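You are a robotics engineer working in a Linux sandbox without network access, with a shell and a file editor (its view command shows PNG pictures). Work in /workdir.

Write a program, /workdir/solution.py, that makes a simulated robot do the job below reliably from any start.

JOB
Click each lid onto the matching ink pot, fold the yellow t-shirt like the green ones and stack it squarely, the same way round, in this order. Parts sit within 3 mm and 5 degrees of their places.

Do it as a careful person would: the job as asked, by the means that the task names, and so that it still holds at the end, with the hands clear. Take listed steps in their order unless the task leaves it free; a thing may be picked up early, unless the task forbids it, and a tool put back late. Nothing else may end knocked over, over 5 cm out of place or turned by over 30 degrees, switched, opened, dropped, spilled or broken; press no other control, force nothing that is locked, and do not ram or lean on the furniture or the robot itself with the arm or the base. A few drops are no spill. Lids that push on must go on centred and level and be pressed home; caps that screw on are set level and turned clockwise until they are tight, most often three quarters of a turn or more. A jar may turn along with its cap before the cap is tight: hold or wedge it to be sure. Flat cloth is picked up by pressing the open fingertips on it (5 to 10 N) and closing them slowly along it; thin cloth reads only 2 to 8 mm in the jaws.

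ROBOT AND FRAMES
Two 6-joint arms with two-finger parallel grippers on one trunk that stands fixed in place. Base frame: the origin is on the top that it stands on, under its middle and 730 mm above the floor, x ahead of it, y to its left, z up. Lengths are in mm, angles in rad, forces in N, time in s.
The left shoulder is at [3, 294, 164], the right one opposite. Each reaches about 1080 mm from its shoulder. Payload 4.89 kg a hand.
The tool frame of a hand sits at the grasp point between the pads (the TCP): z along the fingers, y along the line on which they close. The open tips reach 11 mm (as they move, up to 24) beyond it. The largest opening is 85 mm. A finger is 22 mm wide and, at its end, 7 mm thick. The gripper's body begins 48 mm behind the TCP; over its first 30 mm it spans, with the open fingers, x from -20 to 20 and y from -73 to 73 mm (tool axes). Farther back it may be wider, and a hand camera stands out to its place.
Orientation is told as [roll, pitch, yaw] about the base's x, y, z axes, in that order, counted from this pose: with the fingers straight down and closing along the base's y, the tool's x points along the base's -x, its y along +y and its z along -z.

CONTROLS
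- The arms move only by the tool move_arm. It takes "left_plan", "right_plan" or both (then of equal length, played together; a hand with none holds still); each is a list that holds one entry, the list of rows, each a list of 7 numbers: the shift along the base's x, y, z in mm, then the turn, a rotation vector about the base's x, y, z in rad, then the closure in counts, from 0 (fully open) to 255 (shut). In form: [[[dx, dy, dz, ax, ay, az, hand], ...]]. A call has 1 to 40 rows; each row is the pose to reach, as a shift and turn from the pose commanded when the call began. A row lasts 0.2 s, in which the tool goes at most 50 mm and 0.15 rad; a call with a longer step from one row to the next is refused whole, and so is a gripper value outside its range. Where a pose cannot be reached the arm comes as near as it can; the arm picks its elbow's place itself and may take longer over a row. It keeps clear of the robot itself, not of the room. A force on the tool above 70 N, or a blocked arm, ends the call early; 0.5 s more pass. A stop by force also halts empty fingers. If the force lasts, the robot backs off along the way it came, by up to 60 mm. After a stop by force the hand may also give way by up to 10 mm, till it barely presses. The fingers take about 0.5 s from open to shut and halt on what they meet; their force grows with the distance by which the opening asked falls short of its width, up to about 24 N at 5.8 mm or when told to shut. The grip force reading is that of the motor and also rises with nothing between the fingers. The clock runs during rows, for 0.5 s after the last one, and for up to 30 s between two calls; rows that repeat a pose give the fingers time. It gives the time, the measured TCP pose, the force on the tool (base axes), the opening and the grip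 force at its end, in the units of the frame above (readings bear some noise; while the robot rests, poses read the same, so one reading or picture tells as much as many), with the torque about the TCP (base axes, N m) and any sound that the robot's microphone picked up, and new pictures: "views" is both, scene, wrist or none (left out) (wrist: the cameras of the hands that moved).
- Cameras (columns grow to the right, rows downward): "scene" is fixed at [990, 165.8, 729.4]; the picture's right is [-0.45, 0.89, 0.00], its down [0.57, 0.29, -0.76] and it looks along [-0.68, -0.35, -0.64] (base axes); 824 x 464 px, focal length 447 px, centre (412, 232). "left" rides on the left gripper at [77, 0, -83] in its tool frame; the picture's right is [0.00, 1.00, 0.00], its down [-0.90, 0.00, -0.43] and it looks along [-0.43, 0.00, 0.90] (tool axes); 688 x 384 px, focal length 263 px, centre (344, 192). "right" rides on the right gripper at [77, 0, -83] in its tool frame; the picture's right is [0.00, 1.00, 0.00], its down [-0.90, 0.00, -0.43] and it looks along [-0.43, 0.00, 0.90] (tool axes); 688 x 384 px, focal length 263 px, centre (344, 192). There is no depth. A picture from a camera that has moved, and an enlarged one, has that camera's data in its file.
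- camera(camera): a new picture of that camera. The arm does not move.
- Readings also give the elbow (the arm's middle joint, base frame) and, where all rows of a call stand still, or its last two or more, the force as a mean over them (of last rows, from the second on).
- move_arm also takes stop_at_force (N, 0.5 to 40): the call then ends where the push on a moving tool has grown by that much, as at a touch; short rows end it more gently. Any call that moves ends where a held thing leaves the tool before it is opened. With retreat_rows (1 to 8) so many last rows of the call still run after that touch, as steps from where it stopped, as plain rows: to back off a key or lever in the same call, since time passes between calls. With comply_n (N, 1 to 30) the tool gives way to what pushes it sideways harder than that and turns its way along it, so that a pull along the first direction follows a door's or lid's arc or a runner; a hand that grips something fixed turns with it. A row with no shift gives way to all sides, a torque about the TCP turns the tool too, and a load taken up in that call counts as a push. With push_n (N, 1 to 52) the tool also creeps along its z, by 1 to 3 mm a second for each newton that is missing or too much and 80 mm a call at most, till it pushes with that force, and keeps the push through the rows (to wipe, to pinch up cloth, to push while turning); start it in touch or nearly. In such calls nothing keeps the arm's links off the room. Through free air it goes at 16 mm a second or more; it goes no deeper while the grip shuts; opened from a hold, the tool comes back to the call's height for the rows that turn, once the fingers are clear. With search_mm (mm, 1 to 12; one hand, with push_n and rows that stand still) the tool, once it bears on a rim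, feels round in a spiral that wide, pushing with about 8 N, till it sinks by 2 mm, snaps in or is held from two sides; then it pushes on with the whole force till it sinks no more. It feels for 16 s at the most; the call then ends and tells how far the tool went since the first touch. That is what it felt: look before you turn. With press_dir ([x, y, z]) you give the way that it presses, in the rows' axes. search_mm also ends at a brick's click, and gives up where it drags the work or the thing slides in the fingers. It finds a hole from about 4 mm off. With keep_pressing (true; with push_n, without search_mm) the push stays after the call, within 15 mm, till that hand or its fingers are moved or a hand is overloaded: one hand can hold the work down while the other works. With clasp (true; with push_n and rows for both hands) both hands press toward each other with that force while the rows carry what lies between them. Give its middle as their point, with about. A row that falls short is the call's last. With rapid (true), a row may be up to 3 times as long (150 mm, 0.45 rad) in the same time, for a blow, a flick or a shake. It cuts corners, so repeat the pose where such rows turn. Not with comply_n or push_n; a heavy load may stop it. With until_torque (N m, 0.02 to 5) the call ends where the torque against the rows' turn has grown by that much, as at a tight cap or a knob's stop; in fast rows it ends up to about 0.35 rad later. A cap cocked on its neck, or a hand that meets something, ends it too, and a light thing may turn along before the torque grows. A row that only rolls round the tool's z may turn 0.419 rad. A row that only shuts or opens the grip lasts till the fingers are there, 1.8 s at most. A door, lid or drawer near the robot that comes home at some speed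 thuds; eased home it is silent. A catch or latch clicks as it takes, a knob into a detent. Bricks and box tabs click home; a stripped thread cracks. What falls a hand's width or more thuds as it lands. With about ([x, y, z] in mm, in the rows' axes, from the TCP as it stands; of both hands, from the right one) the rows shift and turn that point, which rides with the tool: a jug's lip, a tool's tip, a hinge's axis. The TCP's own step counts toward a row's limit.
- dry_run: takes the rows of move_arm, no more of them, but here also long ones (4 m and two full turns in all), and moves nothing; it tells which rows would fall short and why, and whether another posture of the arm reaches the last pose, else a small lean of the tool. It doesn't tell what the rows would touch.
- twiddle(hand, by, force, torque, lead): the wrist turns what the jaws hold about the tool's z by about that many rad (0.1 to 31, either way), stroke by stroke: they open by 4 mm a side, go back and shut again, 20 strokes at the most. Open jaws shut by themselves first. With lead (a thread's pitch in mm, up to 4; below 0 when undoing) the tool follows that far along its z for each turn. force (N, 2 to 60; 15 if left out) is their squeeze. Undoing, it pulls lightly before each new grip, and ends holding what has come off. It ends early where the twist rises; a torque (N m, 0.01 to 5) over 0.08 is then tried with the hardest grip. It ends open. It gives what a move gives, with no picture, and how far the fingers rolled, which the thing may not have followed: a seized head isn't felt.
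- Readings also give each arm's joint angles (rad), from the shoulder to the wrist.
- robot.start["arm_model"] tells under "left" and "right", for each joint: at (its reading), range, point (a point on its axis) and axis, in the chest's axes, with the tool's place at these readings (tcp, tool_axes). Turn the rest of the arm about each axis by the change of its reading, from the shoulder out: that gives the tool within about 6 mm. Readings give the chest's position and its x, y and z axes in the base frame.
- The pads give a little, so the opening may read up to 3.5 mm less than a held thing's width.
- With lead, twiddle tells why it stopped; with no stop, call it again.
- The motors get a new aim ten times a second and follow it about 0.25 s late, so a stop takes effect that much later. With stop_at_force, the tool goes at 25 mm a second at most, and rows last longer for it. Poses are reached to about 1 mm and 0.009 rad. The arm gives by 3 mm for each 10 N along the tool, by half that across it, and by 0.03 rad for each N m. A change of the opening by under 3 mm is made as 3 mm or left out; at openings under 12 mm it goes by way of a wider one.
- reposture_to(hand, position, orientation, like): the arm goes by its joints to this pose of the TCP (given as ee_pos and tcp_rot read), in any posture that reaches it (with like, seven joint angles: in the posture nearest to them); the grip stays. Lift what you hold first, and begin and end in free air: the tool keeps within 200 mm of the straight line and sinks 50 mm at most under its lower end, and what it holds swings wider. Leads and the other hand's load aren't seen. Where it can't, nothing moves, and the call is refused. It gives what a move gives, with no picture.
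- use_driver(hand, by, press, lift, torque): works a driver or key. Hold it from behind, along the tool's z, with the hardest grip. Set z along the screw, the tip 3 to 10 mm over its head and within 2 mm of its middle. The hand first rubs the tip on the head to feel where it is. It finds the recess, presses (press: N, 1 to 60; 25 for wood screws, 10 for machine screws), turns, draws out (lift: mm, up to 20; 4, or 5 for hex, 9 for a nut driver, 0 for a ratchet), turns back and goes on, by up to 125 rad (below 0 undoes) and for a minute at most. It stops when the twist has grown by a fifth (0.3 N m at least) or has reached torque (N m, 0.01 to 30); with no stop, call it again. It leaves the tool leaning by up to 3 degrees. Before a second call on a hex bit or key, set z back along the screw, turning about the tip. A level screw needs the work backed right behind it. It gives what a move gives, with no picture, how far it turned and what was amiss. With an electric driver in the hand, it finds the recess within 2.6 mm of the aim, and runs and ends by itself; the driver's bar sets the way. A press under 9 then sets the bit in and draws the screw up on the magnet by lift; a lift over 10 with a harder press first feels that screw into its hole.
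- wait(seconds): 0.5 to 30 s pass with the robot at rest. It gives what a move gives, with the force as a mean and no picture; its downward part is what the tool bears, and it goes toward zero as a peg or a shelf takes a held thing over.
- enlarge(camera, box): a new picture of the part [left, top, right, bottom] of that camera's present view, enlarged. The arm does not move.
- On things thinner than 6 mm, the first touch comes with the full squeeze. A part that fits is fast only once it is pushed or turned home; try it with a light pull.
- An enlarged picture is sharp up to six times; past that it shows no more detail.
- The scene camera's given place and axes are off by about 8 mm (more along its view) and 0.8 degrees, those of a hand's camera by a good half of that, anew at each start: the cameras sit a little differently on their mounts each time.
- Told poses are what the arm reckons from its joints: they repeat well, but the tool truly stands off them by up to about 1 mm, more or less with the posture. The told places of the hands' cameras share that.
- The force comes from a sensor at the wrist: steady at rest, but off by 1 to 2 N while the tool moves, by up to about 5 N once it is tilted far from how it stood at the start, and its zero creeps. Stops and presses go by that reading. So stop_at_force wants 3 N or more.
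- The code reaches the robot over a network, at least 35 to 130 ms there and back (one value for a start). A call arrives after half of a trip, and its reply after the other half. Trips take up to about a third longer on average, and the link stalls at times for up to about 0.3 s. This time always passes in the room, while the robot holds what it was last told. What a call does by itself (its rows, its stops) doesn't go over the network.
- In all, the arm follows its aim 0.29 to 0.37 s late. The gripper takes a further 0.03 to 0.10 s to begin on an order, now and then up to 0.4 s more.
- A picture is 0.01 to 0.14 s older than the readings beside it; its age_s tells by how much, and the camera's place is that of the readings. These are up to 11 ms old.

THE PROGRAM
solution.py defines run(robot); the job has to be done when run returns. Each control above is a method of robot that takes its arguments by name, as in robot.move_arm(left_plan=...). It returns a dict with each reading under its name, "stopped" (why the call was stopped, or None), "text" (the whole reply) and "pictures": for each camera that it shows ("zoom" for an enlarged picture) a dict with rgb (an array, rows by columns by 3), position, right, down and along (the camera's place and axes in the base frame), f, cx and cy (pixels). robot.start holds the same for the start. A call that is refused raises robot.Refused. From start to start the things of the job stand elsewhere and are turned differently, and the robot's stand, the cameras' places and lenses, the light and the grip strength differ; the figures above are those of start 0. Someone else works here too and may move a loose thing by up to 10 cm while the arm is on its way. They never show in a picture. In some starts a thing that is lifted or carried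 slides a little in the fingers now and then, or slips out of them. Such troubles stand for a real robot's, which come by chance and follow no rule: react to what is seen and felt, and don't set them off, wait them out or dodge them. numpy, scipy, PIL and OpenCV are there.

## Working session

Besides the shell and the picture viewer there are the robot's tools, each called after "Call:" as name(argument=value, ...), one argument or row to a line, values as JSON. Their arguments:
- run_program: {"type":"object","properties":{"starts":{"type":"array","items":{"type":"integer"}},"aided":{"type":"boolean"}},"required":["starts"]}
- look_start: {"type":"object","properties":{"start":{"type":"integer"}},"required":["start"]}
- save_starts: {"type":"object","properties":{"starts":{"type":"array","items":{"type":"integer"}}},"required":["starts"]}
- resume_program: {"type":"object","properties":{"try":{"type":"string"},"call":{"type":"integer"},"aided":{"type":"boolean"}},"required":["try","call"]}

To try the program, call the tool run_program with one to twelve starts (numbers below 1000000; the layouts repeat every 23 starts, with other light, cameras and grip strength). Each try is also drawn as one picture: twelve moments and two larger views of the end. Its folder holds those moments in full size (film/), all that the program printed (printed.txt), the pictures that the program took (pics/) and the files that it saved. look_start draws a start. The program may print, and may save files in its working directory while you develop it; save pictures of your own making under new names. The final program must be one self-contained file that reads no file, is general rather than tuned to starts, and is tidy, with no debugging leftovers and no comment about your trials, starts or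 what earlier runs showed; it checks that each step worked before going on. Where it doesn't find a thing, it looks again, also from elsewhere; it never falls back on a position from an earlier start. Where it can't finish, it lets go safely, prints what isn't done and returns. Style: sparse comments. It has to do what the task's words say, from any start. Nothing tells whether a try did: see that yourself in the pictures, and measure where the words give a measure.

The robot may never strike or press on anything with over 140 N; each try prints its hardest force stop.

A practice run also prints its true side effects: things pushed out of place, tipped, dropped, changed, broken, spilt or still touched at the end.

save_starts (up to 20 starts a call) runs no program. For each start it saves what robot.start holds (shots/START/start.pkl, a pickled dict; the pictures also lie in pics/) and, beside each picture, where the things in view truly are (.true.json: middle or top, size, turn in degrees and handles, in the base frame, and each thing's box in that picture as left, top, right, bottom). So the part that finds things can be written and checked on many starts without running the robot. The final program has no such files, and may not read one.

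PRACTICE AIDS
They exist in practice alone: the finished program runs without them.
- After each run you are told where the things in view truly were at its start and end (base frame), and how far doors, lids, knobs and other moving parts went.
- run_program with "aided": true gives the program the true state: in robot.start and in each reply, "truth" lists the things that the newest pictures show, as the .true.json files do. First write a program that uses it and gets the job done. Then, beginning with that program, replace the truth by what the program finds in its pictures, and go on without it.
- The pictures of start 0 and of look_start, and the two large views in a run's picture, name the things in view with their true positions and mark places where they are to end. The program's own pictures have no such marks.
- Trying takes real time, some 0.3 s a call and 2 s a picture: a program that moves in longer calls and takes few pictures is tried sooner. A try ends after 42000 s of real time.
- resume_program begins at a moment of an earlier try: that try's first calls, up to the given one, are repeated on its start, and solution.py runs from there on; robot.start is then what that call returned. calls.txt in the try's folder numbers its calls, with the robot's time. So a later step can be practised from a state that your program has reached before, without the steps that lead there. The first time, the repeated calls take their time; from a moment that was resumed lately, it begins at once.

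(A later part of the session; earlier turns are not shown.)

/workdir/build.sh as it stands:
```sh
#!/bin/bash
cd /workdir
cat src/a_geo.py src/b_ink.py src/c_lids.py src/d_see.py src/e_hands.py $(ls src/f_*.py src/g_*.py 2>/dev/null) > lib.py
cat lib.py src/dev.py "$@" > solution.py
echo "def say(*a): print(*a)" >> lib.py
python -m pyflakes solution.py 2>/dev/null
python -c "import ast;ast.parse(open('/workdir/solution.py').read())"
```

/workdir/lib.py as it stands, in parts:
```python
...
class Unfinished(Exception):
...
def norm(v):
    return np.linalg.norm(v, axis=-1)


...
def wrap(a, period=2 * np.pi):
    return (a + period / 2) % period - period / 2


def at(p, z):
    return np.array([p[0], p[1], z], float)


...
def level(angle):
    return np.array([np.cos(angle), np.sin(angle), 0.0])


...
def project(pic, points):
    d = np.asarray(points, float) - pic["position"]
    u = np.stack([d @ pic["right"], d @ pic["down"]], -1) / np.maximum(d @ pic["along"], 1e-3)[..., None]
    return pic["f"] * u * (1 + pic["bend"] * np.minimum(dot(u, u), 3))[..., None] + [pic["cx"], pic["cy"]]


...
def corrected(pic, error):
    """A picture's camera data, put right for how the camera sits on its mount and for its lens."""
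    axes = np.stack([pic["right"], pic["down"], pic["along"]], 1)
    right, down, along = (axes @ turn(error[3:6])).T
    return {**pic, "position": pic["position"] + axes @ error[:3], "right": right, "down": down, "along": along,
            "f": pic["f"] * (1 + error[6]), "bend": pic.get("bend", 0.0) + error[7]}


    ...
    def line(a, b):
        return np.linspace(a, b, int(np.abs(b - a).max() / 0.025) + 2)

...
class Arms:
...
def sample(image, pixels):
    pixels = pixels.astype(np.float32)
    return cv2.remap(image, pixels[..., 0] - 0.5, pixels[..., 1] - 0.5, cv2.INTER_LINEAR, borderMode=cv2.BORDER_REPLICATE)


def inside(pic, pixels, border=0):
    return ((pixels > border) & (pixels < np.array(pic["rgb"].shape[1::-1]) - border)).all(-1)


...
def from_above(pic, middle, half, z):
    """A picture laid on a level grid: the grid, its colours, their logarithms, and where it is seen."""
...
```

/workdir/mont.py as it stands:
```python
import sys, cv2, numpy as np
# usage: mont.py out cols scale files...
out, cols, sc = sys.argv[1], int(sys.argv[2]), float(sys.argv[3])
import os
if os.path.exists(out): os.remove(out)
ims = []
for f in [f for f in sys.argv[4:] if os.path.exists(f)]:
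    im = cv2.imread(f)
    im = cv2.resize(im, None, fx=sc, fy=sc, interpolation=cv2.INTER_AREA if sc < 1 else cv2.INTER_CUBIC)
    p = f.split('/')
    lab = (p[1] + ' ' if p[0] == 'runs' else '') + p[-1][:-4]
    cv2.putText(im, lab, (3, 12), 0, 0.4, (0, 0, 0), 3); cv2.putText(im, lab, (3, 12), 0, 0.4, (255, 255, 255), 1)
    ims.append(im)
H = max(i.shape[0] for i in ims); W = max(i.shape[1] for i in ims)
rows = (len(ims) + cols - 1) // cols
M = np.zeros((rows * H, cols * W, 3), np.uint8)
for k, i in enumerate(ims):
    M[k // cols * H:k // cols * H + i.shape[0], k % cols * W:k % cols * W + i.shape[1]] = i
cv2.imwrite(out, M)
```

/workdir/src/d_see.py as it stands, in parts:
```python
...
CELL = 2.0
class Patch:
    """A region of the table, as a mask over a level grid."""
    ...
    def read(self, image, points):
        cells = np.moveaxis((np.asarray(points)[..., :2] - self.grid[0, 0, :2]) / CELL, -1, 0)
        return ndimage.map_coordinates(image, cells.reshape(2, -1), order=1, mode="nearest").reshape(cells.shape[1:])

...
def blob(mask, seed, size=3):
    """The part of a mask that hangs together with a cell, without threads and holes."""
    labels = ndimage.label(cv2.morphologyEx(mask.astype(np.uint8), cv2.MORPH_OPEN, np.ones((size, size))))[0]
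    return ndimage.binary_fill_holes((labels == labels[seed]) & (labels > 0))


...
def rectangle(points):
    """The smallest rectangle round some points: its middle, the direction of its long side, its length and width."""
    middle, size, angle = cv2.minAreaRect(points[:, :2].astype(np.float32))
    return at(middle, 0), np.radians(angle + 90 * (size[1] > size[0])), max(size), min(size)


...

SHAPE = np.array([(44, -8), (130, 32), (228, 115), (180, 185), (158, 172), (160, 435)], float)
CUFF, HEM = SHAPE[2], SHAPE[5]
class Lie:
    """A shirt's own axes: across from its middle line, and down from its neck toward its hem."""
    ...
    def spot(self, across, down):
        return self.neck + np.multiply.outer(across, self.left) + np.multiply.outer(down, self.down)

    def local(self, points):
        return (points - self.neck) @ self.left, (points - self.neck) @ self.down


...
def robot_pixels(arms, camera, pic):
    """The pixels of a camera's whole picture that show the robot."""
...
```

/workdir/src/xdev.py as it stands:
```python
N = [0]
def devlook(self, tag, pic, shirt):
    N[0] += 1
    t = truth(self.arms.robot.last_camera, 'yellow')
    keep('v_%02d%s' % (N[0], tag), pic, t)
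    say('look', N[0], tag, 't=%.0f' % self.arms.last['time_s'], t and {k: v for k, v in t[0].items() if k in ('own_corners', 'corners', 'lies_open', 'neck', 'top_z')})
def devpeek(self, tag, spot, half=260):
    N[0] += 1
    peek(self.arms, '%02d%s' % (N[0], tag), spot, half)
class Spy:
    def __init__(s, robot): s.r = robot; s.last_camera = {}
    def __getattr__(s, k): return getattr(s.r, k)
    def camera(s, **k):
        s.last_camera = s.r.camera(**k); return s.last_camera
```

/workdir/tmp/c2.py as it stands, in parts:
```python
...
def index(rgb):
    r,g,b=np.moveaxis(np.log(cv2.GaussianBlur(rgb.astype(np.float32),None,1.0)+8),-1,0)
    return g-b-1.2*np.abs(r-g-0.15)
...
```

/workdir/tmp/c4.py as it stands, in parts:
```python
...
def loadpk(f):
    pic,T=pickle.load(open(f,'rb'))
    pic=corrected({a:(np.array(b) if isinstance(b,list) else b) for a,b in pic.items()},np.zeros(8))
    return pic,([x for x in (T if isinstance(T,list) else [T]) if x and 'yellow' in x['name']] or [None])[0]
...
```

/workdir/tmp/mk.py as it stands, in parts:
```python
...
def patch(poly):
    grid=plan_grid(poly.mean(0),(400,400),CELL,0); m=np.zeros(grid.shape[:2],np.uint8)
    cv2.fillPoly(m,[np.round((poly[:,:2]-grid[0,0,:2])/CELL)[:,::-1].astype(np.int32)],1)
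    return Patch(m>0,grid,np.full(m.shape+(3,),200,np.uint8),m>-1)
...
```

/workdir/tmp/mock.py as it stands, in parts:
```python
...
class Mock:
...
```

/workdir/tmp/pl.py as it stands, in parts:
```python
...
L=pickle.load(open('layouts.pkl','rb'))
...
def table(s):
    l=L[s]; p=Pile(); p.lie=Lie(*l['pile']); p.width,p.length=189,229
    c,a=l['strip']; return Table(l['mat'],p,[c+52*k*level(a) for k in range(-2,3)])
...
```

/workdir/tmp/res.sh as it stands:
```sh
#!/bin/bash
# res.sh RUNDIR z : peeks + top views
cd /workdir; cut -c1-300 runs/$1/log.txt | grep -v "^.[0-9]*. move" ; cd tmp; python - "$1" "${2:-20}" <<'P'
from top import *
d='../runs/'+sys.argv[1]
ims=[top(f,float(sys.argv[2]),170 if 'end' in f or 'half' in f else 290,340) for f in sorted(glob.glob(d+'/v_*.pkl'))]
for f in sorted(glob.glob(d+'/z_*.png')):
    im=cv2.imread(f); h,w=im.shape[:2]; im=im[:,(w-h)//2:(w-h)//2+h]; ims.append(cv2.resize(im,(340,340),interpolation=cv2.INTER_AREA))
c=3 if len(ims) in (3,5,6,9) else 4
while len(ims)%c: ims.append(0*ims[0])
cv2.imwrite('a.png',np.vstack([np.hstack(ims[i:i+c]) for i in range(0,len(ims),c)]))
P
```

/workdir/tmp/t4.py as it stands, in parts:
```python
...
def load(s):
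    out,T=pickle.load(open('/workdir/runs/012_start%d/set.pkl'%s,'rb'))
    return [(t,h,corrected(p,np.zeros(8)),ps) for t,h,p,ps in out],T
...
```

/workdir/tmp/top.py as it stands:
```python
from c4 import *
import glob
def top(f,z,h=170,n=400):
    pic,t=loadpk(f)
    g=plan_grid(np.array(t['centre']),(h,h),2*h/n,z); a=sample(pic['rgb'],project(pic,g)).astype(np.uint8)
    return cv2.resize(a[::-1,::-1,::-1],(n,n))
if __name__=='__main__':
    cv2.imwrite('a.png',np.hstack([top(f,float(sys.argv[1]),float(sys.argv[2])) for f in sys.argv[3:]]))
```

Call:
resume_program(
  try="023_start2",
  call=79,
  aided=true,
)

```text
start 2: the program ran to its end; ended at 322 s after 24 calls; force stops 0; side effects: none; picture: runs/028_start2/film.png
truly, at the start (base frame, mm): ink pot strip middle [571.0, 111.0, 21.0], turned 107.0 degrees; green pot lid middle [486.0, 173.0, 11.0], turned 107.0 degrees; blue pot lid middle [697.0, 220.0, 11.0], turned -17.0 degrees; red pot lid middle [426.0, 154.0, 11.0], turned 107.0 degrees; purple pot lid middle [607.0, 210.0, 11.0], turned 107.0 degrees; black pot lid middle [547.0, 191.0, 11.0], turned 107.0 degrees; yellow t-shirt middle [323.0, -590.0, 33.0], its own corners (two of the hem, then the upper outer ends) [[276.0, -573.0, 1.0], [342.0, -577.0, 1.0], [409.0, -574.0, 1.0], [258.0, -628.0, 1.0]], the middle of its top edge [367.0, -587.0, 39.0], 18% lying open; inking mat middle [559.0, 151.0, 3.0], turned 107.0 degrees; folded green t-shirt middle [611.0, -579.0, 31.0], turned 93.0 degrees; folded green t-shirt middle [612.0, -584.0, 10.0], turned 90.0 degrees
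truly, at the end (base frame, mm): ink pot strip middle [571.0, 111.0, 21.0], turned 107.0 degrees; green pot lid middle [486.0, 173.0, 11.0], turned 107.0 degrees; blue pot lid middle [697.0, 220.0, 11.0], turned -17.0 degrees; red pot lid middle [426.0, 154.0, 11.0], turned 107.0 degrees; purple pot lid middle [607.0, 210.0, 11.0], turned 107.0 degrees; black pot lid middle [547.0, 191.0, 11.0], turned 107.0 degrees; yellow t-shirt middle [619.0, -115.0, 15.0], its own corners (two of the hem, then the upper outer ends) [[702.0, -53.0, 27.0], [732.0, -147.0, 10.0], [657.0, -92.0, 15.0], [586.0, -91.0, 19.0]], the middle of its top edge [709.0, -75.0, 23.0], 31% lying open; inking mat middle [559.0, 151.0, 3.0], turned 107.0 degrees
```

```bash
cd /workdir; tmp/res.sh 028_start2
```

```text
[112] pinch {'left': (array([ 1. , -0.3, -0.3,  1. ]), array([584.6, -52.6,   3.9]), 4.8), 'right': (array([0. , 0.3, 0.3, 0.5]), array([ 631.2, -189.7,    4.1]), 3.2)} []
[232] look 1 half t=286 {'corners': [[478.0, -49.0, 6.0], [312.0, -112.0, 13.0], [362.0, -293.0, 10.0], [547.0, -234.0, 18.0]], 'top_z': 45.0, 'own_corners': [[316.0, -158.0, 6.0], [363.0, -253.0, 25.0], [383.0, -168.0, 12.0], [447.0, -140.0, 15.0]], 'lies_open': 0.29, 'neck': [312.0, -190.0, 2.0]}
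[232] bundle 210.3669452385528 101.19805809848478
[233] 1.506065111969872
[387] pinch {'left': (array([0. , 0.3, 0.3, 1. ]), array([ 339.1, -115.9,    3.5]), 3.2), 'right': (array([ 1. , -0.3, -0.3,  1. ]), array([ 381.7, -258.7,    7. ]), 6.8)} []
[560] look 4 end t=321 {'corners': [[719.0, -17.0, 25.0], [513.0, -41.0, 11.0], [557.0, -235.0, 13.0], [757.0, -177.0, 7.0]], 'top_z': 44.0, 'own_corners': [[702.0, -53.0, 27.0], [732.0, -147.0, 10.0], [657.0, -92.0, 15.0], [586.0, -91.0, 19.0]], 'lies_open': 0.31, 'neck': [709.0, -75.0, 23.0]}
```

View /workdir/tmp/a.png

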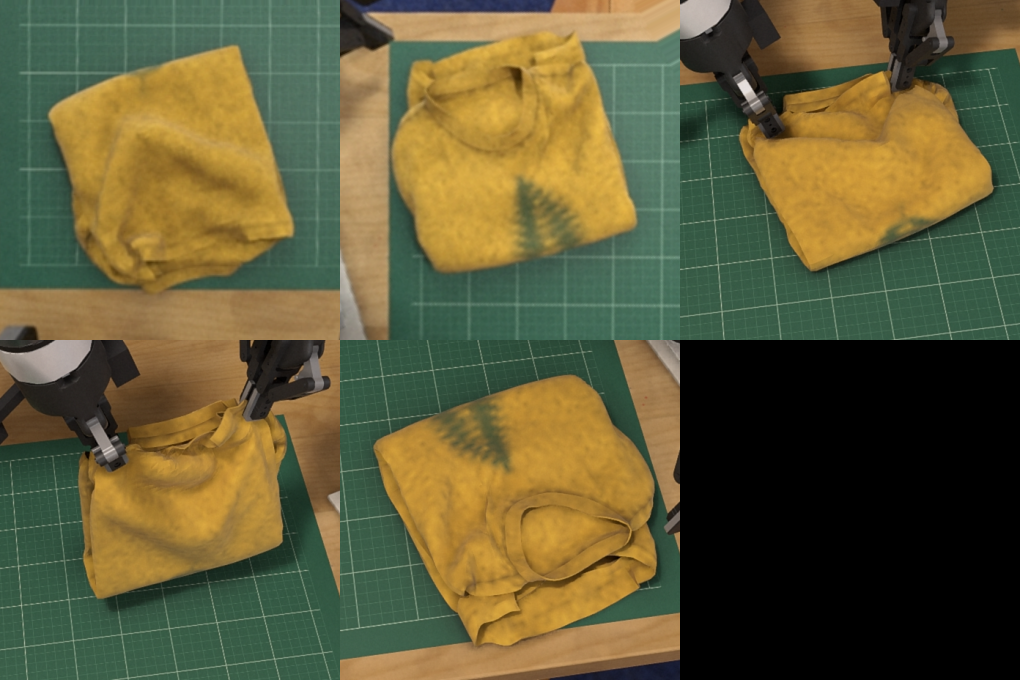

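```bash
cd /workdir; cd tmp; python - <<'E'
from top import *
rows=[]
for s in (2,9,0,17):
    fs=sorted(glob.glob(f'../runs/023_start{s}/v_*.pkl'))
    fs=[f for f in fs if 'spread' in f or 'sleeves' in f][:5]
    ims=[top(f,5,150 if i==0 else 290,290) for i,f in enumerate(fs)]
    while len(ims)<5: ims.append(0*ims[0])
    rows.append(np.hstack(ims))
cv2.imwrite('a.png',np.vstack(rows))
E
```

```text
(no output)
```

View /workdir/tmp/a.png

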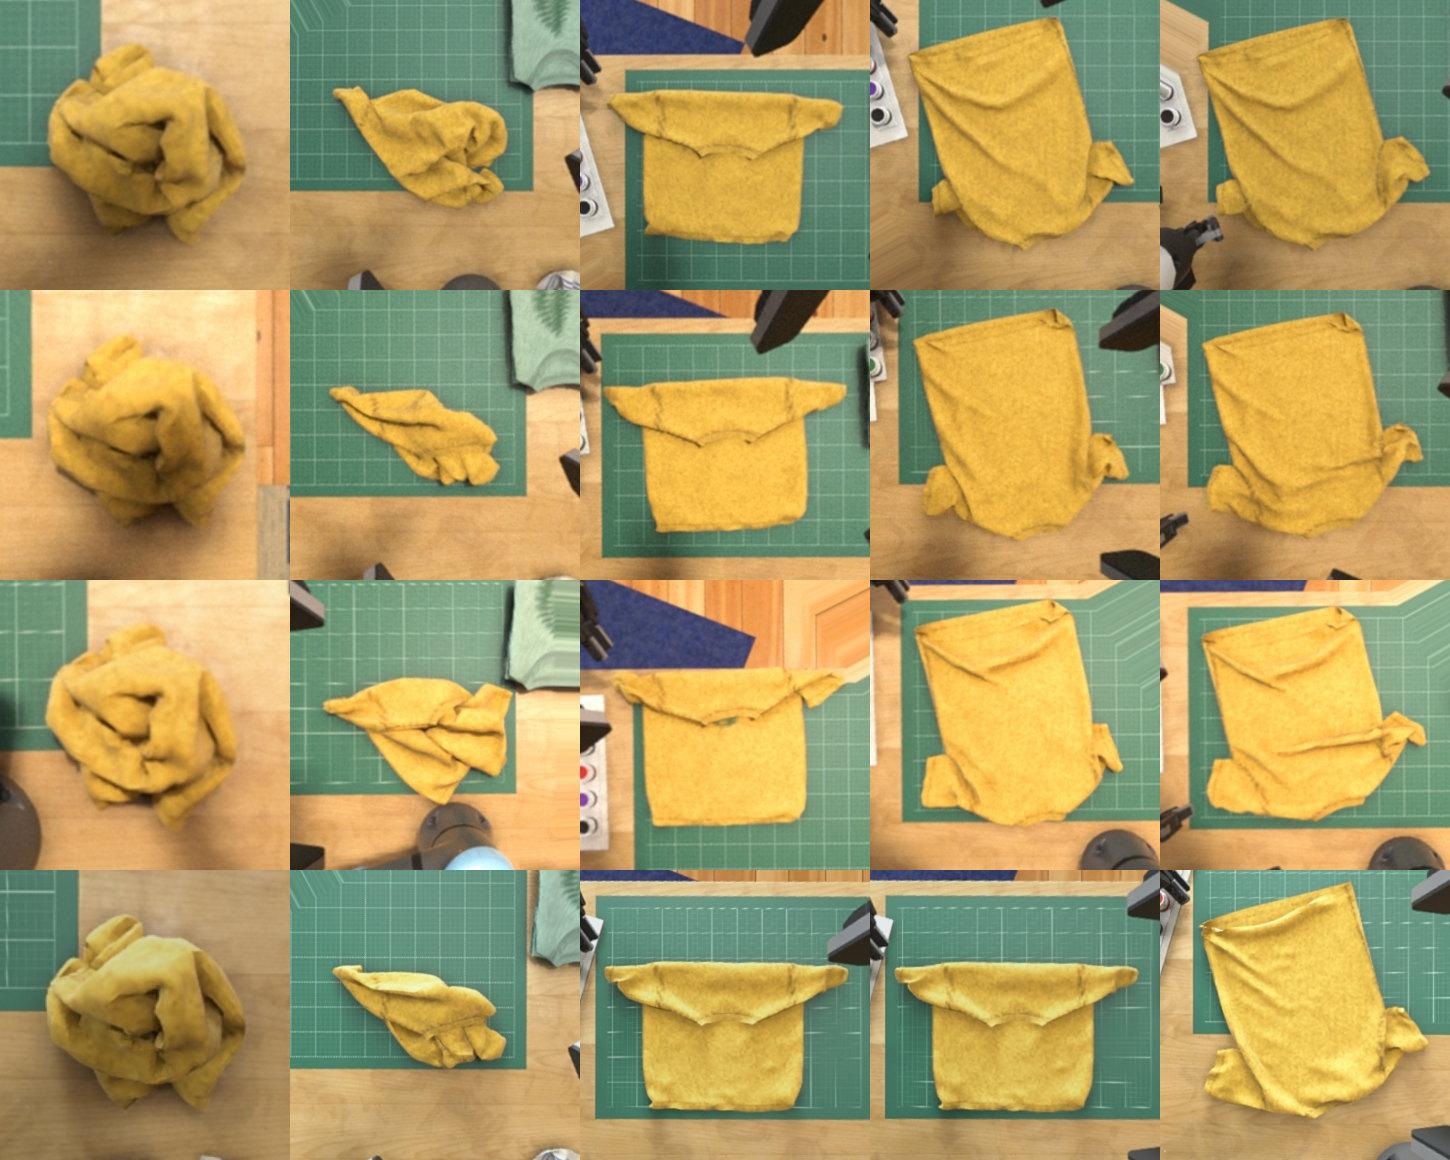

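```bash
cd /workdir; python mont.py tmp/a.png 3 0.6 runs/023_start2/z_03hang.png runs/023_start9/z_03hang.png runs/023_start0/z_03hang.png runs/023_start17/z_03hang.png runs/023_start4/z_03hang.png runs/023_start12/z_03hang.png; grep -h "span\|look . spread" runs/023_start{2,9,4}/log.txt | cut -c1-20,90-330 | sed -n '3,4p;9,10p;15,16p'; ls runs/007_start2 runs/008_start2 runs/018_start2 runs/019_start2 | tr '\n' ' '
```

```text
[991] span 462.19081
[1253] look 4 spread4.0, 'own_corners': [[421.0, -30.0, 16.0], [429.0, -308.0, 2.0], [651.0, -398.0, 6.0], [674.0, 19.0, 10.0]], 'lies_open': 0.67, 'neck': [581.0, -192.0, 7.0]}
[793] span 462.65862
[1032] look 4 spread7.0, 'own_corners': [[409.0, -97.0, 8.0], [440.0, -371.0, 2.0], [664.0, -465.0, 5.0], [657.0, -22.0, 5.0]], 'lies_open': 0.68, 'neck': [588.0, -236.0, 6.0]}
[710] span 458.89643
[948] look 4 spread .0, 'own_corners': [[422.0, -55.0, 13.0], [431.0, -355.0, 12.0], [659.0, -445.0, 6.0], [667.0, -2.0, 13.0]], 'lies_open': 0.67, 'neck': [578.0, -212.0, 6.0]}
runs/007_start2: calls.txt film.png log.txt printed.txt s1.png s2.png s3.png solution.py v1.pkl v1.png  runs/008_start2: calls.txt film.png h0.png h1.png h2.png h3.png h4.png h5.png h6.png hang.pkl log.txt n1.png printed.txt s1.png solution.py v0.pkl v0.png v1.pkl v1.png v2.pkl v2.png  runs/018_start2: calls.txt film.png log.txt printed.txt s_start.png solution.py  runs/019_start2: calls.txt film.png log.txt printed.txt s_cuffs.png s_start.png solution.py v_0.pkl v_1.pkl v_2.pkl 
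```

View /workdir/tmp/a.png

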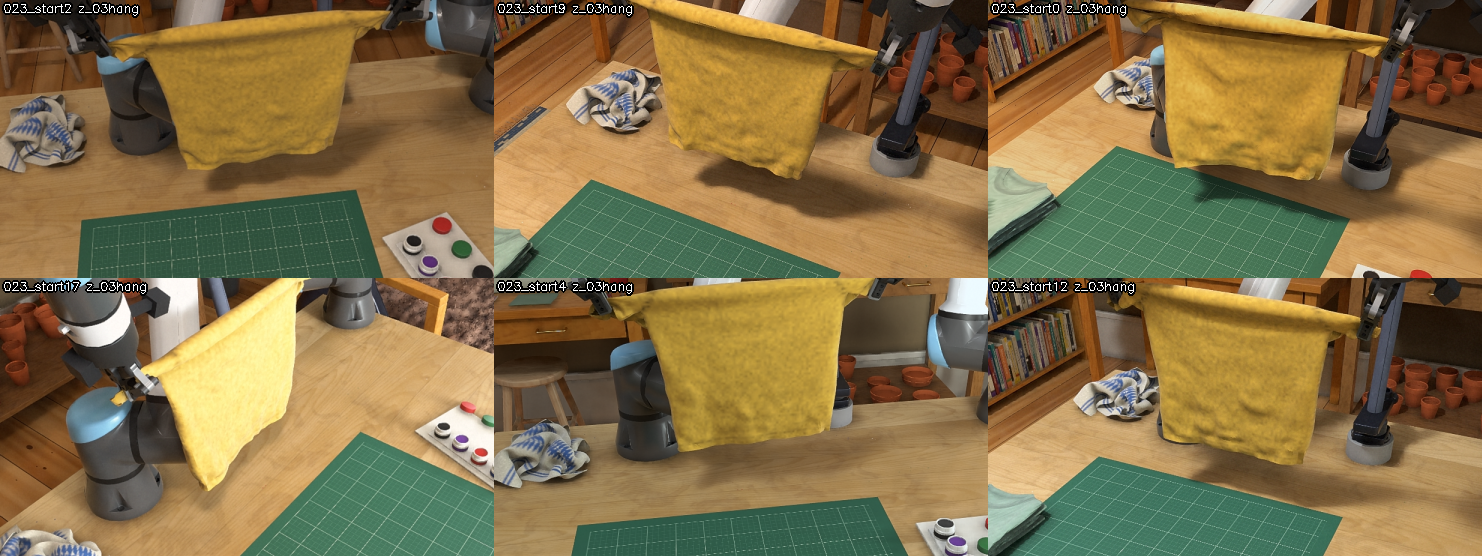

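```bash
cd /workdir
sed -n 1,200p src/b_ink.py | grep -n "def \|^[A-Z_, ]* = " ; grep -n "def \|^[A-Z_, ]* = \|^class" src/c_lids.py; grep -n -A12 "def plan_grid" src/b_ink.py; grep -n -A6 "def sample" src/b_ink.py
cd tmp; cat > fp.py <<'E'
from c4 import *
import glob,json
def find_pile(pic, middle, half, top):
    grid, rgb, (r, g, b), seen = from_above(pic, middle, half, top)
    green = cv2.medianBlur((g - r).astype(np.float32), 3)
    return grid,rgb,r,g,b,seen
ims=[];ims2=[]
for s in (0,2,3,4,5,8,9,12,15,17,19,20):
    pic,t=pickle.load(open(f'../runs/023_start{s}/pile.pkl','rb'))
    grid,rgb,r,g,b,seen=find_pile(pic,t['centre'],200,42)
    c=slice(90,110)
    print(s,'pile g-r %.2f g-b %.2f g %.2f'%(np.median((g-r)[70:130,70:130]),np.median((g-b)[70:130,70:130]),np.median(g[70:130,70:130])),np.percentile((g-r)[seen],[5,95]).round(2))
    ims.append(rgb[::-1,::-1,::-1].astype(np.uint8)); ims2.append(cv2.applyColorMap(np.clip((g-r+0.4)*230,0,255).astype(np.uint8)[::-1,::-1],cv2.COLORMAP_JET))
cv2.imwrite('a.png',np.vstack([np.hstack(x) for x in (ims[:6],ims2[:6],ims[6:],ims2[6:])]))
E
python fp.py
```

```text
5:HUES = {"red": (3, 13), "green": (121, 24), "blue": (225, 22), "purple": (277, 26), "black": None}
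7:RADIUS, HEIGHT = {"lid": 18.0, "pot": 13.8}, {"lid": 15.5, "pot": 35.0}
8:PITCH = 52.0
9:LID_EDGES = np.array([[17.95, 0.3], [18.0, 10.3]])
10:RING = np.array([level(a) for a in np.arange(60) * np.pi / 30])
13:def hsv(rgb):
17:def tint(rgb, colour):
27:def sample(image, pixels):
32:def inside(pic, pixels, border=0):
36:def plan_grid(middle, half, step, z):
41:def circle(pic, radius, centre, normal):
45:def fit_round(pics, kind, colour, centre, normal=Z, trust=(0.1, 2.0), use=True, reach=7.0):
54:    def pose(x):
57:    def trace(pic, image, width):
71:    def misfit(x):
74:    def cost(x):
87:def edge_field(pic, scale):
95:def fit_lid(pic, top, frame, spread, trust=0.0, hidden=None):
103:    def poses(x):
107:    def merit(x, image):
132:def disc_filter(inner, outer):
138:def find_rounds(pic, middle, half, colours=HUES):
160:def find_strip(rounds):
179:def calibrate(sightings, order):
186:    def cost(x):
5:TIP_HOLDING, TIP_SHUT = 23.4, 24.3
6:PITCHES = (0.0, 0.25, 0.5, 0.75)
7:STUDY = ((0.1, 0, 0), (0.45, -2.1, -1.2), (0.45, 0, 0), (0.45, 2.1, 1.2), (0.5, 3.1, 0), (0.3, 1, -0.6), (0.3, -1, 2), (0.2, 2, -2))
8:SURVEY = ((430, 130), (200, 200), (660, 100), (400, -150), (400, 400), (150, 50))
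11:def lid_grasp(top, normal, yaw, pitch):
18:def hover(p, r):
22:class Pots:
23:    def __init__(self, arms):
28:    def along(self):
31:    def off_strip(self, p):
36:    def note_lids(self, rounds):
42:    def study(self, hand, middle, along):
81:    def survey(self):
90:    def follow_strip(self, hands):
108:    def measure_lid(self, hand, colour, guess, heights=()):
123:    def spot_lid(self, hand, colour, spot, span):
132:    def search_lid(self, colour, near):
144:    def finger_room(self, colour, p, r):
149:    def set_downs(self, hand, top, normal, pitch, yaws):
156:    def pot_yaws(self):
159:    def choose_grasp(self, colour, top, normal):
178:    def holding(self, hand):
181:    def approach(self, colour):
201:    def pick(self, colour, hand, yaw, pitch):
217:    def set_aside(self, colour, hand, pitch, held, facing):
233:    def line_up(self, colour, hand, held, facing):
251:    def lower(self, hand, p, r, held):
279:    def seat(self, colour, hand, pitch, held, facing):
307:    def press(self, top, hands):
339:    def close(self, colour):
358:def close_pots(arms):
36:def plan_grid(middle, half, step, z):
37-    x, y = (np.arange(middle[i] - half[i], middle[i] + half[i], step) for i in (0, 1))
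38-    return np.stack([*np.meshgrid(x, y, indexing="ij"), np.full((len(x), len(y)), float(z))], -1)
39-
40-
41-def circle(pic, radius, centre, normal):
42-    return project(pic, centre + np.asarray(radius)[..., None, None] * (RING @ tip_to(normal).T))
43-
44-
45-def fit_round(pics, kind, colour, centre, normal=Z, trust=(0.1, 2.0), use=True, reach=7.0):
46-    """Fits a lid's top or a pot's rim to edges in pictures; gives its centre, its normal and the share of edge found.
47-
48-    trust weighs the first guess: its height by the mm and its tilt by the rad."""
27:def sample(image, pixels):
28-    pixels = pixels.astype(np.float32)
29-    return cv2.remap(image, pixels[..., 0] - 0.5, pixels[..., 1] - 0.5, cv2.INTER_LINEAR, borderMode=cv2.BORDER_REPLICATE)
30-
31-
32-def inside(pic, pixels, border=0):
33-    return ((pixels > border) & (pixels < np.array(pic["rgb"].shape[1::-1]) - border)).all(-1)
0 pile g-r 0.09 g-b 0.19 g 4.90 [-0.39  0.37]
2 pile g-r 0.16 g-b 0.15 g 4.90 [-0.31  0.47]
3 pile g-r 0.14 g-b 0.17 g 4.92 [-0.43  0.43]
4 pile g-r 0.16 g-b 0.17 g 4.83 [-0.38  0.37]
5 pile g-r 0.13 g-b 0.14 g 4.73 [-0.41  0.38]
8 pile g-r 0.15 g-b 0.16 g 5.10 [-0.31  0.47]
9 pile g-r 0.11 g-b 0.19 g 4.96 [-0.35  0.42]
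12 pile g-r 0.15 g-b 0.13 g 4.98 [-0.33  0.46]
15 pile g-r 0.09 g-b 0.18 g 5.20 [-0.41  0.39]
17 pile g-r 0.18 g-b 0.11 g 5.14 [-0.37  0.49]
19 pile g-r 0.15 g-b 0.19 g 4.91 [-0.42  0.39]
20 pile g-r 0.16 g-b 0.14 g 5.12 [-0.34  0.45]
```

View /workdir/tmp/a.png

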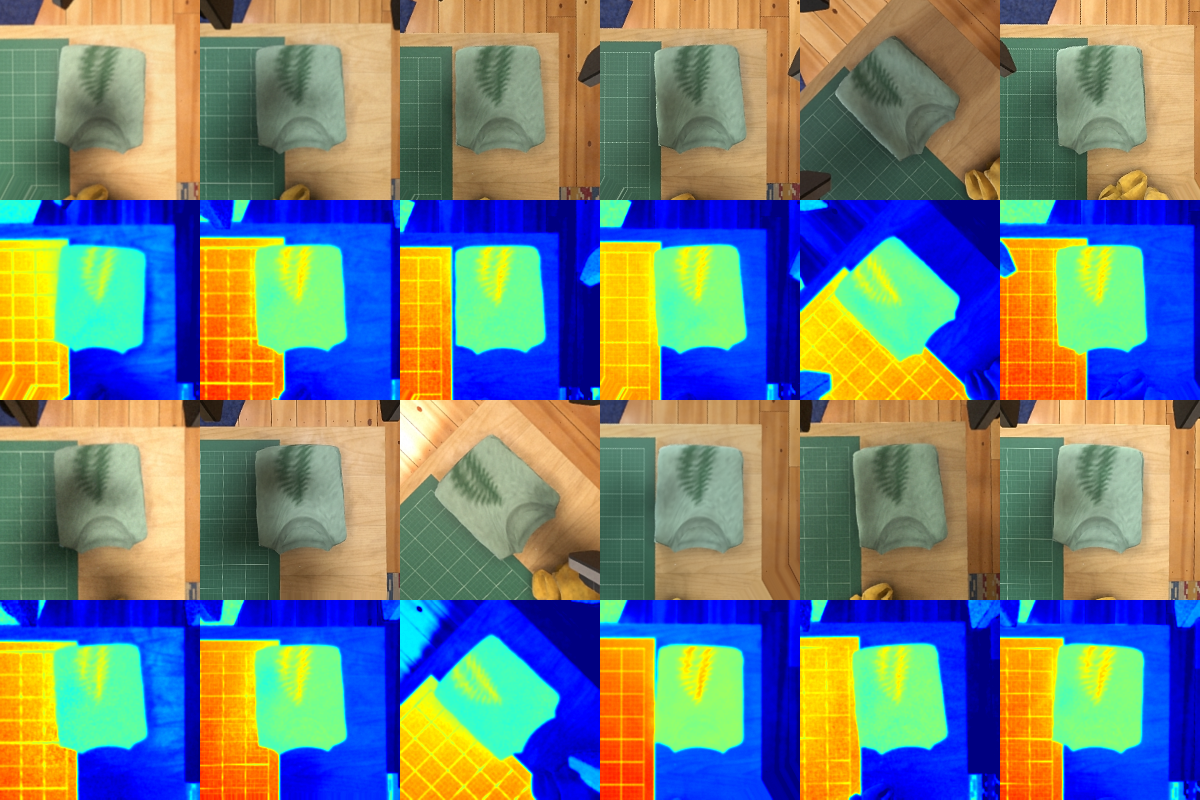

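```bash
cd /workdir; python - <<'E'
s=open('src/d_see.py').read()
s=s.replace('''SHAPE = np.array(''','''def find_edge(pic, axes, inner):
    """How far ahead along some axes the table ends, which is a little beyond an inner line."""
    across, ahead = np.meshgrid(np.arange(-260, 261, 4.0), inner + np.arange(6, 91, 1.0))
    pixels = project(pic, axes.spot(across, ahead))
    logs = np.log(sample(pic["rgb"], pixels) + 8.0)
    seen = inside(pic, pixels, 2) & (sample(pic["robot"], pixels) == 0)
    step = np.minimum(norm(ndimage.gaussian_filter(logs, (1.5, 3, 0), (1, 0, 0))), 0.04) * seen
    profile = step.sum(1) / np.maximum(seen.sum(1), 20)
    peaks = (profile == ndimage.maximum_filter1d(profile, 9)) & (profile > 0.5 * profile[6:].max()) & (ahead[:, 0] > inner + 12)
    return ahead[peaks.argmax(), 0]


class Pile:
    """The folded shirts: their axes, from their middle toward their fold, and their size."""

    def __init__(self, patch, pattern, top):
        middle, angle, *_ = rectangle(patch.outline)
        angle += np.pi * ((pattern - middle) @ level(angle) < 0)
        lie, self.length, self.width = box_of(patch, Lie(middle, angle))
        self.lie, self.top, self.cut = Lie(lie.spot(0, self.length / 2), lie.angle), top, patch.cut


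def find_pile(pic, middle, half, top):
    """The pile of pale green shirts in a picture, or None."""
    grid, rgb, (r, g, b), seen = from_above(pic, middle, half, top)
    green = cv2.medianBlur(g - r, 3)
    usable = seen & (cv2.medianBlur(g - b, 5) > 0)
    broad = cv2.GaussianBlur(((green > 0) & (green < 0.26) & usable).astype(np.float32), None, 18)
    own = np.median(green[broad > 0.85 * broad.max()])
    pale = (green > own - 0.17) & (green < own + 0.12) & usable
    mask = blob(pale, np.unravel_index((broad * pale).argmax(), broad.shape), 7)
    if broad.max() < 0.6 or not 15000 < mask.sum() * CELL ** 2 < 60000:
        return None
    hull = cv2.fillConvexPoly(np.zeros(mask.shape, np.uint8), cv2.convexHull(np.argwhere(mask)[:, ::-1]), 1) > 0
    pattern = ndimage.binary_erosion(hull, iterations=6) & (green > own + 0.08)
    return Pile(Patch(hull, grid, rgb, seen), at(grid[pattern if pattern.any() else hull].mean(0), 0), top)


def box_of(patch, lie):
    """The axes, from the middle of its upper end, the length and the width of an oblong that lies roughly along some axes."""
    for _ in range(2):
        across, down = lie.local(patch.points * [1, 1, 0])
        rows = np.linspace(down.min() + 45, down.max() - 35, 12)
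        sides = np.array([(across[np.abs(down - row) < 3].min(), across[np.abs(down - row) < 3].max()) for row in rows])
        slope, offset = np.polyfit(rows, sides.mean(1), 1)
        lie = Lie(lie.spot(offset, 0.0), lie.angle + np.arctan(slope))
    across, down = lie.local(patch.outline * [1, 1, 0])
    upper = down[np.abs(across) < 60].min() - CELL / 2
    lower = np.median(down[(np.abs(across) < 70) & (down > down.max() - 40)]) + CELL / 2
    return Lie(lie.spot(0, upper), lie.angle), lower - upper, np.median(np.diff(sides)) + CELL


SHAPE = np.array(''')
open('src/d_see.py','w').write(s)
E
./build.sh src/xdev.py src/x5.py; cd tmp; cat > fp.py <<'E'
from c4 import *
from pl import *
import glob,json
np.set_printoptions(precision=1,suppress=True,linewidth=200)
def rep(P,t): 
    if P is None: return 'none'
    l=Lie(t['centre'],np.radians(t['yaw']-90)); return '%s %.1f L%.0f W%.0f cut%.0f'%(np.array(l.local(P.lie.neck)),np.degrees(wrap(P.lie.angle-l.angle)),P.length,P.width,P.cut)
for s in (0,2,3,4,5,8,9,12,15,17,19,20):
    pic,t=pickle.load(open(f'../runs/023_start{s}/pile.pkl','rb'))
    T=table(s); es=[]
    for f in sorted(glob.glob(f'../runs/023_start{s}/v_*.pkl'))[1:5]:
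        p,_=loadpk(f); es.append(find_edge(p,T.axes,T.width/2)-T.width/2)
    print(s,rep(find_pile(pic,t['centre'],260,42),t),'edge',np.array(es))
for s in list(range(26))+[46,47]:
    st=pickle.load(open(f'../shots/{s}/start.pkl','rb')); pic=corrected({a:(np.array(b) if isinstance(b,list) else b) for a,b in st['pictures']['scene'].items()},np.zeros(8))
    pic['robot']=robot_pixels(Arms(Mock(s)),'scene',pic)
    d=json.load(open(glob.glob(f'../shots/{s}/**/*scene*.true.json',recursive=True)[0])); d=d if isinstance(d,list) else d['things']
    t=[x for x in d if 'folded' in x['name']]; t=max(t,key=lambda x:x['centre'][2]) if t else dict(centre=L[s%23]['pile'][0],yaw=np.degrees(L[s%23]['pile'][1])+90)
    print(s,rep(find_pile(pic,(480,-230),620,30),t),end=' | ' if s%2==0 else '\n')
E
python fp.py
```

```text
0 [-1.5  1.8] 1.1 L212 W178 cut0 edge [17. 51. 19. 19.]
2 [-0.6  1.4] -0.4 L219 W180 cut0 edge [38. 13. 13. 40.]
3 [0.5 0.8] -0.1 L215 W177 cut0 edge [29. 31. 29. 20.]
4 [1.1 2.2] -0.1 L212 W180 cut0 edge [28. 27. 25. 26.]
5 [1.4 1. ] 0.8 L218 W177 cut0 edge [30. 36. 37. 23.]
8 [-2.6  0.9] -0.3 L215 W179 cut0 edge [13. 13. 42. 40.]
9 [-0.2  4.9] -0.6 L219 W181 cut0 edge [30. 31. 32. 31.]
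12 [-0.1  2.5] 0.0 L216 W180 cut0 edge [19. 18. 15. 16.]
15 [0.1 3.8] 0.3 L218 W180 cut0 edge [33. 15. 26. 39.]
17 [2.1 3. ] 1.0 L212 W178 cut0 edge [13. 13. 13. 14.]
19 [1.2 3. ] 0.8 L213 W179 cut0 edge [30. 34. 33. 33.]
20 [2.5 2.2] 0.2 L213 W179 cut0 edge [39. 41. 13. 37.]
0 [ -9.6 -15.3] 6.5 L252 W213 cut0 | 1 [-14.9   2.9] 1.3 L233 W217 cut0
2 [10.8  2.3] -0.3 L237 W182 cut0 | 3 [804.2 -37.4] -177.6 L355 W194 cut0
4 [6.8 5.3] -0.3 L227 W189 cut176 | 5 [36.7 -8.9] 12.2 L238 W136 cut202
6 none | 7 [-42.3  20.3] 4.1 L233 W199 cut0
8 none | 9 [16.4 13.9] 5.0 L235 W204 cut0
10 none | 11 [17.  7.] -0.6 L231 W197 cut0
12 [21.8 33.6] -0.5 L235 W207 cut0 | 13 none
14 none | 15 none
16 [40.2  1.5] 10.8 L222 W97 cut220 | 17 none
18 none | 19 [ 7.6 13.2] 0.5 L244 W223 cut0
20 [ 5.1 -4.1] 0.4 L229 W205 cut0 | 21 none
22 [15.7 -2.2] 2.5 L223 W207 cut0 | 23 none
24 [-25.1  10.4] 8.7 L244 W211 cut0 | 25 [2.2 4.5] -0.8 L227 W182 cut106
46 [-18.9  -6.6] 28.4 L242 W153 cut164 | 47 none
```

```bash
cd /workdir; python - <<'E'
s=open('src/d_see.py').read()
a=s.index('def find_edge'); b=s.index('class Pile')
s=s[:a]+'''def find_edges(pic, axes, near):
    """The far edges of the mat, which is about so far ahead along some axes, and of the table: their axes and distances."""
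    best = (-1.0,)
    for skew in np.arange(-0.05, 0.051, 0.005):
        lie = Lie(axes.spot(0, near), axes.angle + skew)
        across, ahead = np.meshgrid(np.arange(-250, 251, 4.0), np.arange(-45, 126, 1.0))
        pixels = project(pic, lie.spot(across, ahead))
        seen = inside(pic, pixels, 2) & (sample(pic["robot"], pixels) == 0)
        change = ndimage.gaussian_filter(np.log(sample(pic["rgb"], pixels) + 8.0), (1.5, 3, 0), (1, 0, 0))
        mat, step = ((np.minimum(x, 0.05) * seen).sum(1) / np.maximum(seen.sum(1), 30)
                     for x in (np.maximum(change[..., 0] - change[..., 1], 0), norm(change)))
        k = mat[:90].argmax()
        j = k + 11 + step[k + 11:k + 75].argmax()
        best = max(best, (mat[k] + step[j], lie.angle, near + ahead[k, 0], near + ahead[j, 0]))
    return best[1:]


'''+s[b:]
open('src/d_see.py','w').write(s)
E
./build.sh src/xdev.py src/x5.py; cd tmp; cat > fe.py <<'E'
from c4 import *
from pl import *
import glob,json
np.set_printoptions(precision=1,suppress=True,linewidth=200)
for s in (0,2,3,4,5,8,9,12,15,17,19,20):
    T=table(s); es=[]
    for f in sorted(glob.glob(f'../runs/023_start{s}/v_*.pkl'))[1:6]+[f'../runs/023_start{s}/pile.pkl']:
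        p,_=loadpk(f) if 'v_' in f else pickle.load(open(f,'rb')); a,m,e=find_edges(p,T.axes,T.width/2); es.append('%4.1f %3.0f %3.0f'%(np.degrees(a-T.axes.angle),m-220,e-220))
    print('%2d'%s,' | '.join(es))
E
python fe.py
```

```text
 0  0.6  23  54 | -1.4 -20  54 |  0.3  26  56 |  0.3  26  56 |  0.6  24  55 |  0.3  21  53
 2 -1.1  15  46 | -0.6  15  47 | -0.6  17  46 | -0.9  14  46 | -0.9  15  48 | -0.9  16  49
 3  1.1   5  35 | -2.6 -11  34 |  2.9  34  45 | -2.0  12  31 |  2.9  39  51 |  0.6   2  35
 4 -0.6   7  38 | -0.3   7  35 | -0.3   5  33 | -0.3   5  35 | -0.6   5  34 | -0.3   9  41
 5 -1.4  10  40 |  0.0   6  40 | -0.6   8  43 | -2.6  16  48 |  0.3   5  38 |  0.0   5  37
 8  0.3  11  42 | -0.0   8  39 | -0.6  11  40 | -0.0   9  39 | -0.3   7  39 | -0.0   8  35
 9  0.3   2  32 | -0.0   4  35 | -0.0   3  35 |  0.3   3  34 |  0.3   3  35 |  0.3  -2  30
12  0.3 -14  16 | -0.3 -12  14 | -0.9 -15  12 | -0.3 -17  13 | -0.3 -18  12 | -0.6 -18  13
15  0.6   0  29 | -0.6  -2  58 | -0.9  -2  43 | -1.1   0  36 | -1.1  -2  44 | -0.3  -5  27
17  0.6  11  41 | -0.0  11  41 |  0.3  11  42 | -0.3  12  42 | -0.3  11  43 |  0.6  11  40
19  0.9   0  30 |  0.6   5  36 |  0.3   4  35 |  0.6   3  34 |  0.6   3  35 |  0.9   1  30
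20 -0.9  13  45 |  0.9  44  55 |  0.9  10  41 | -0.9  11  42 | -0.3  11  42 |  0.3  17  48
```

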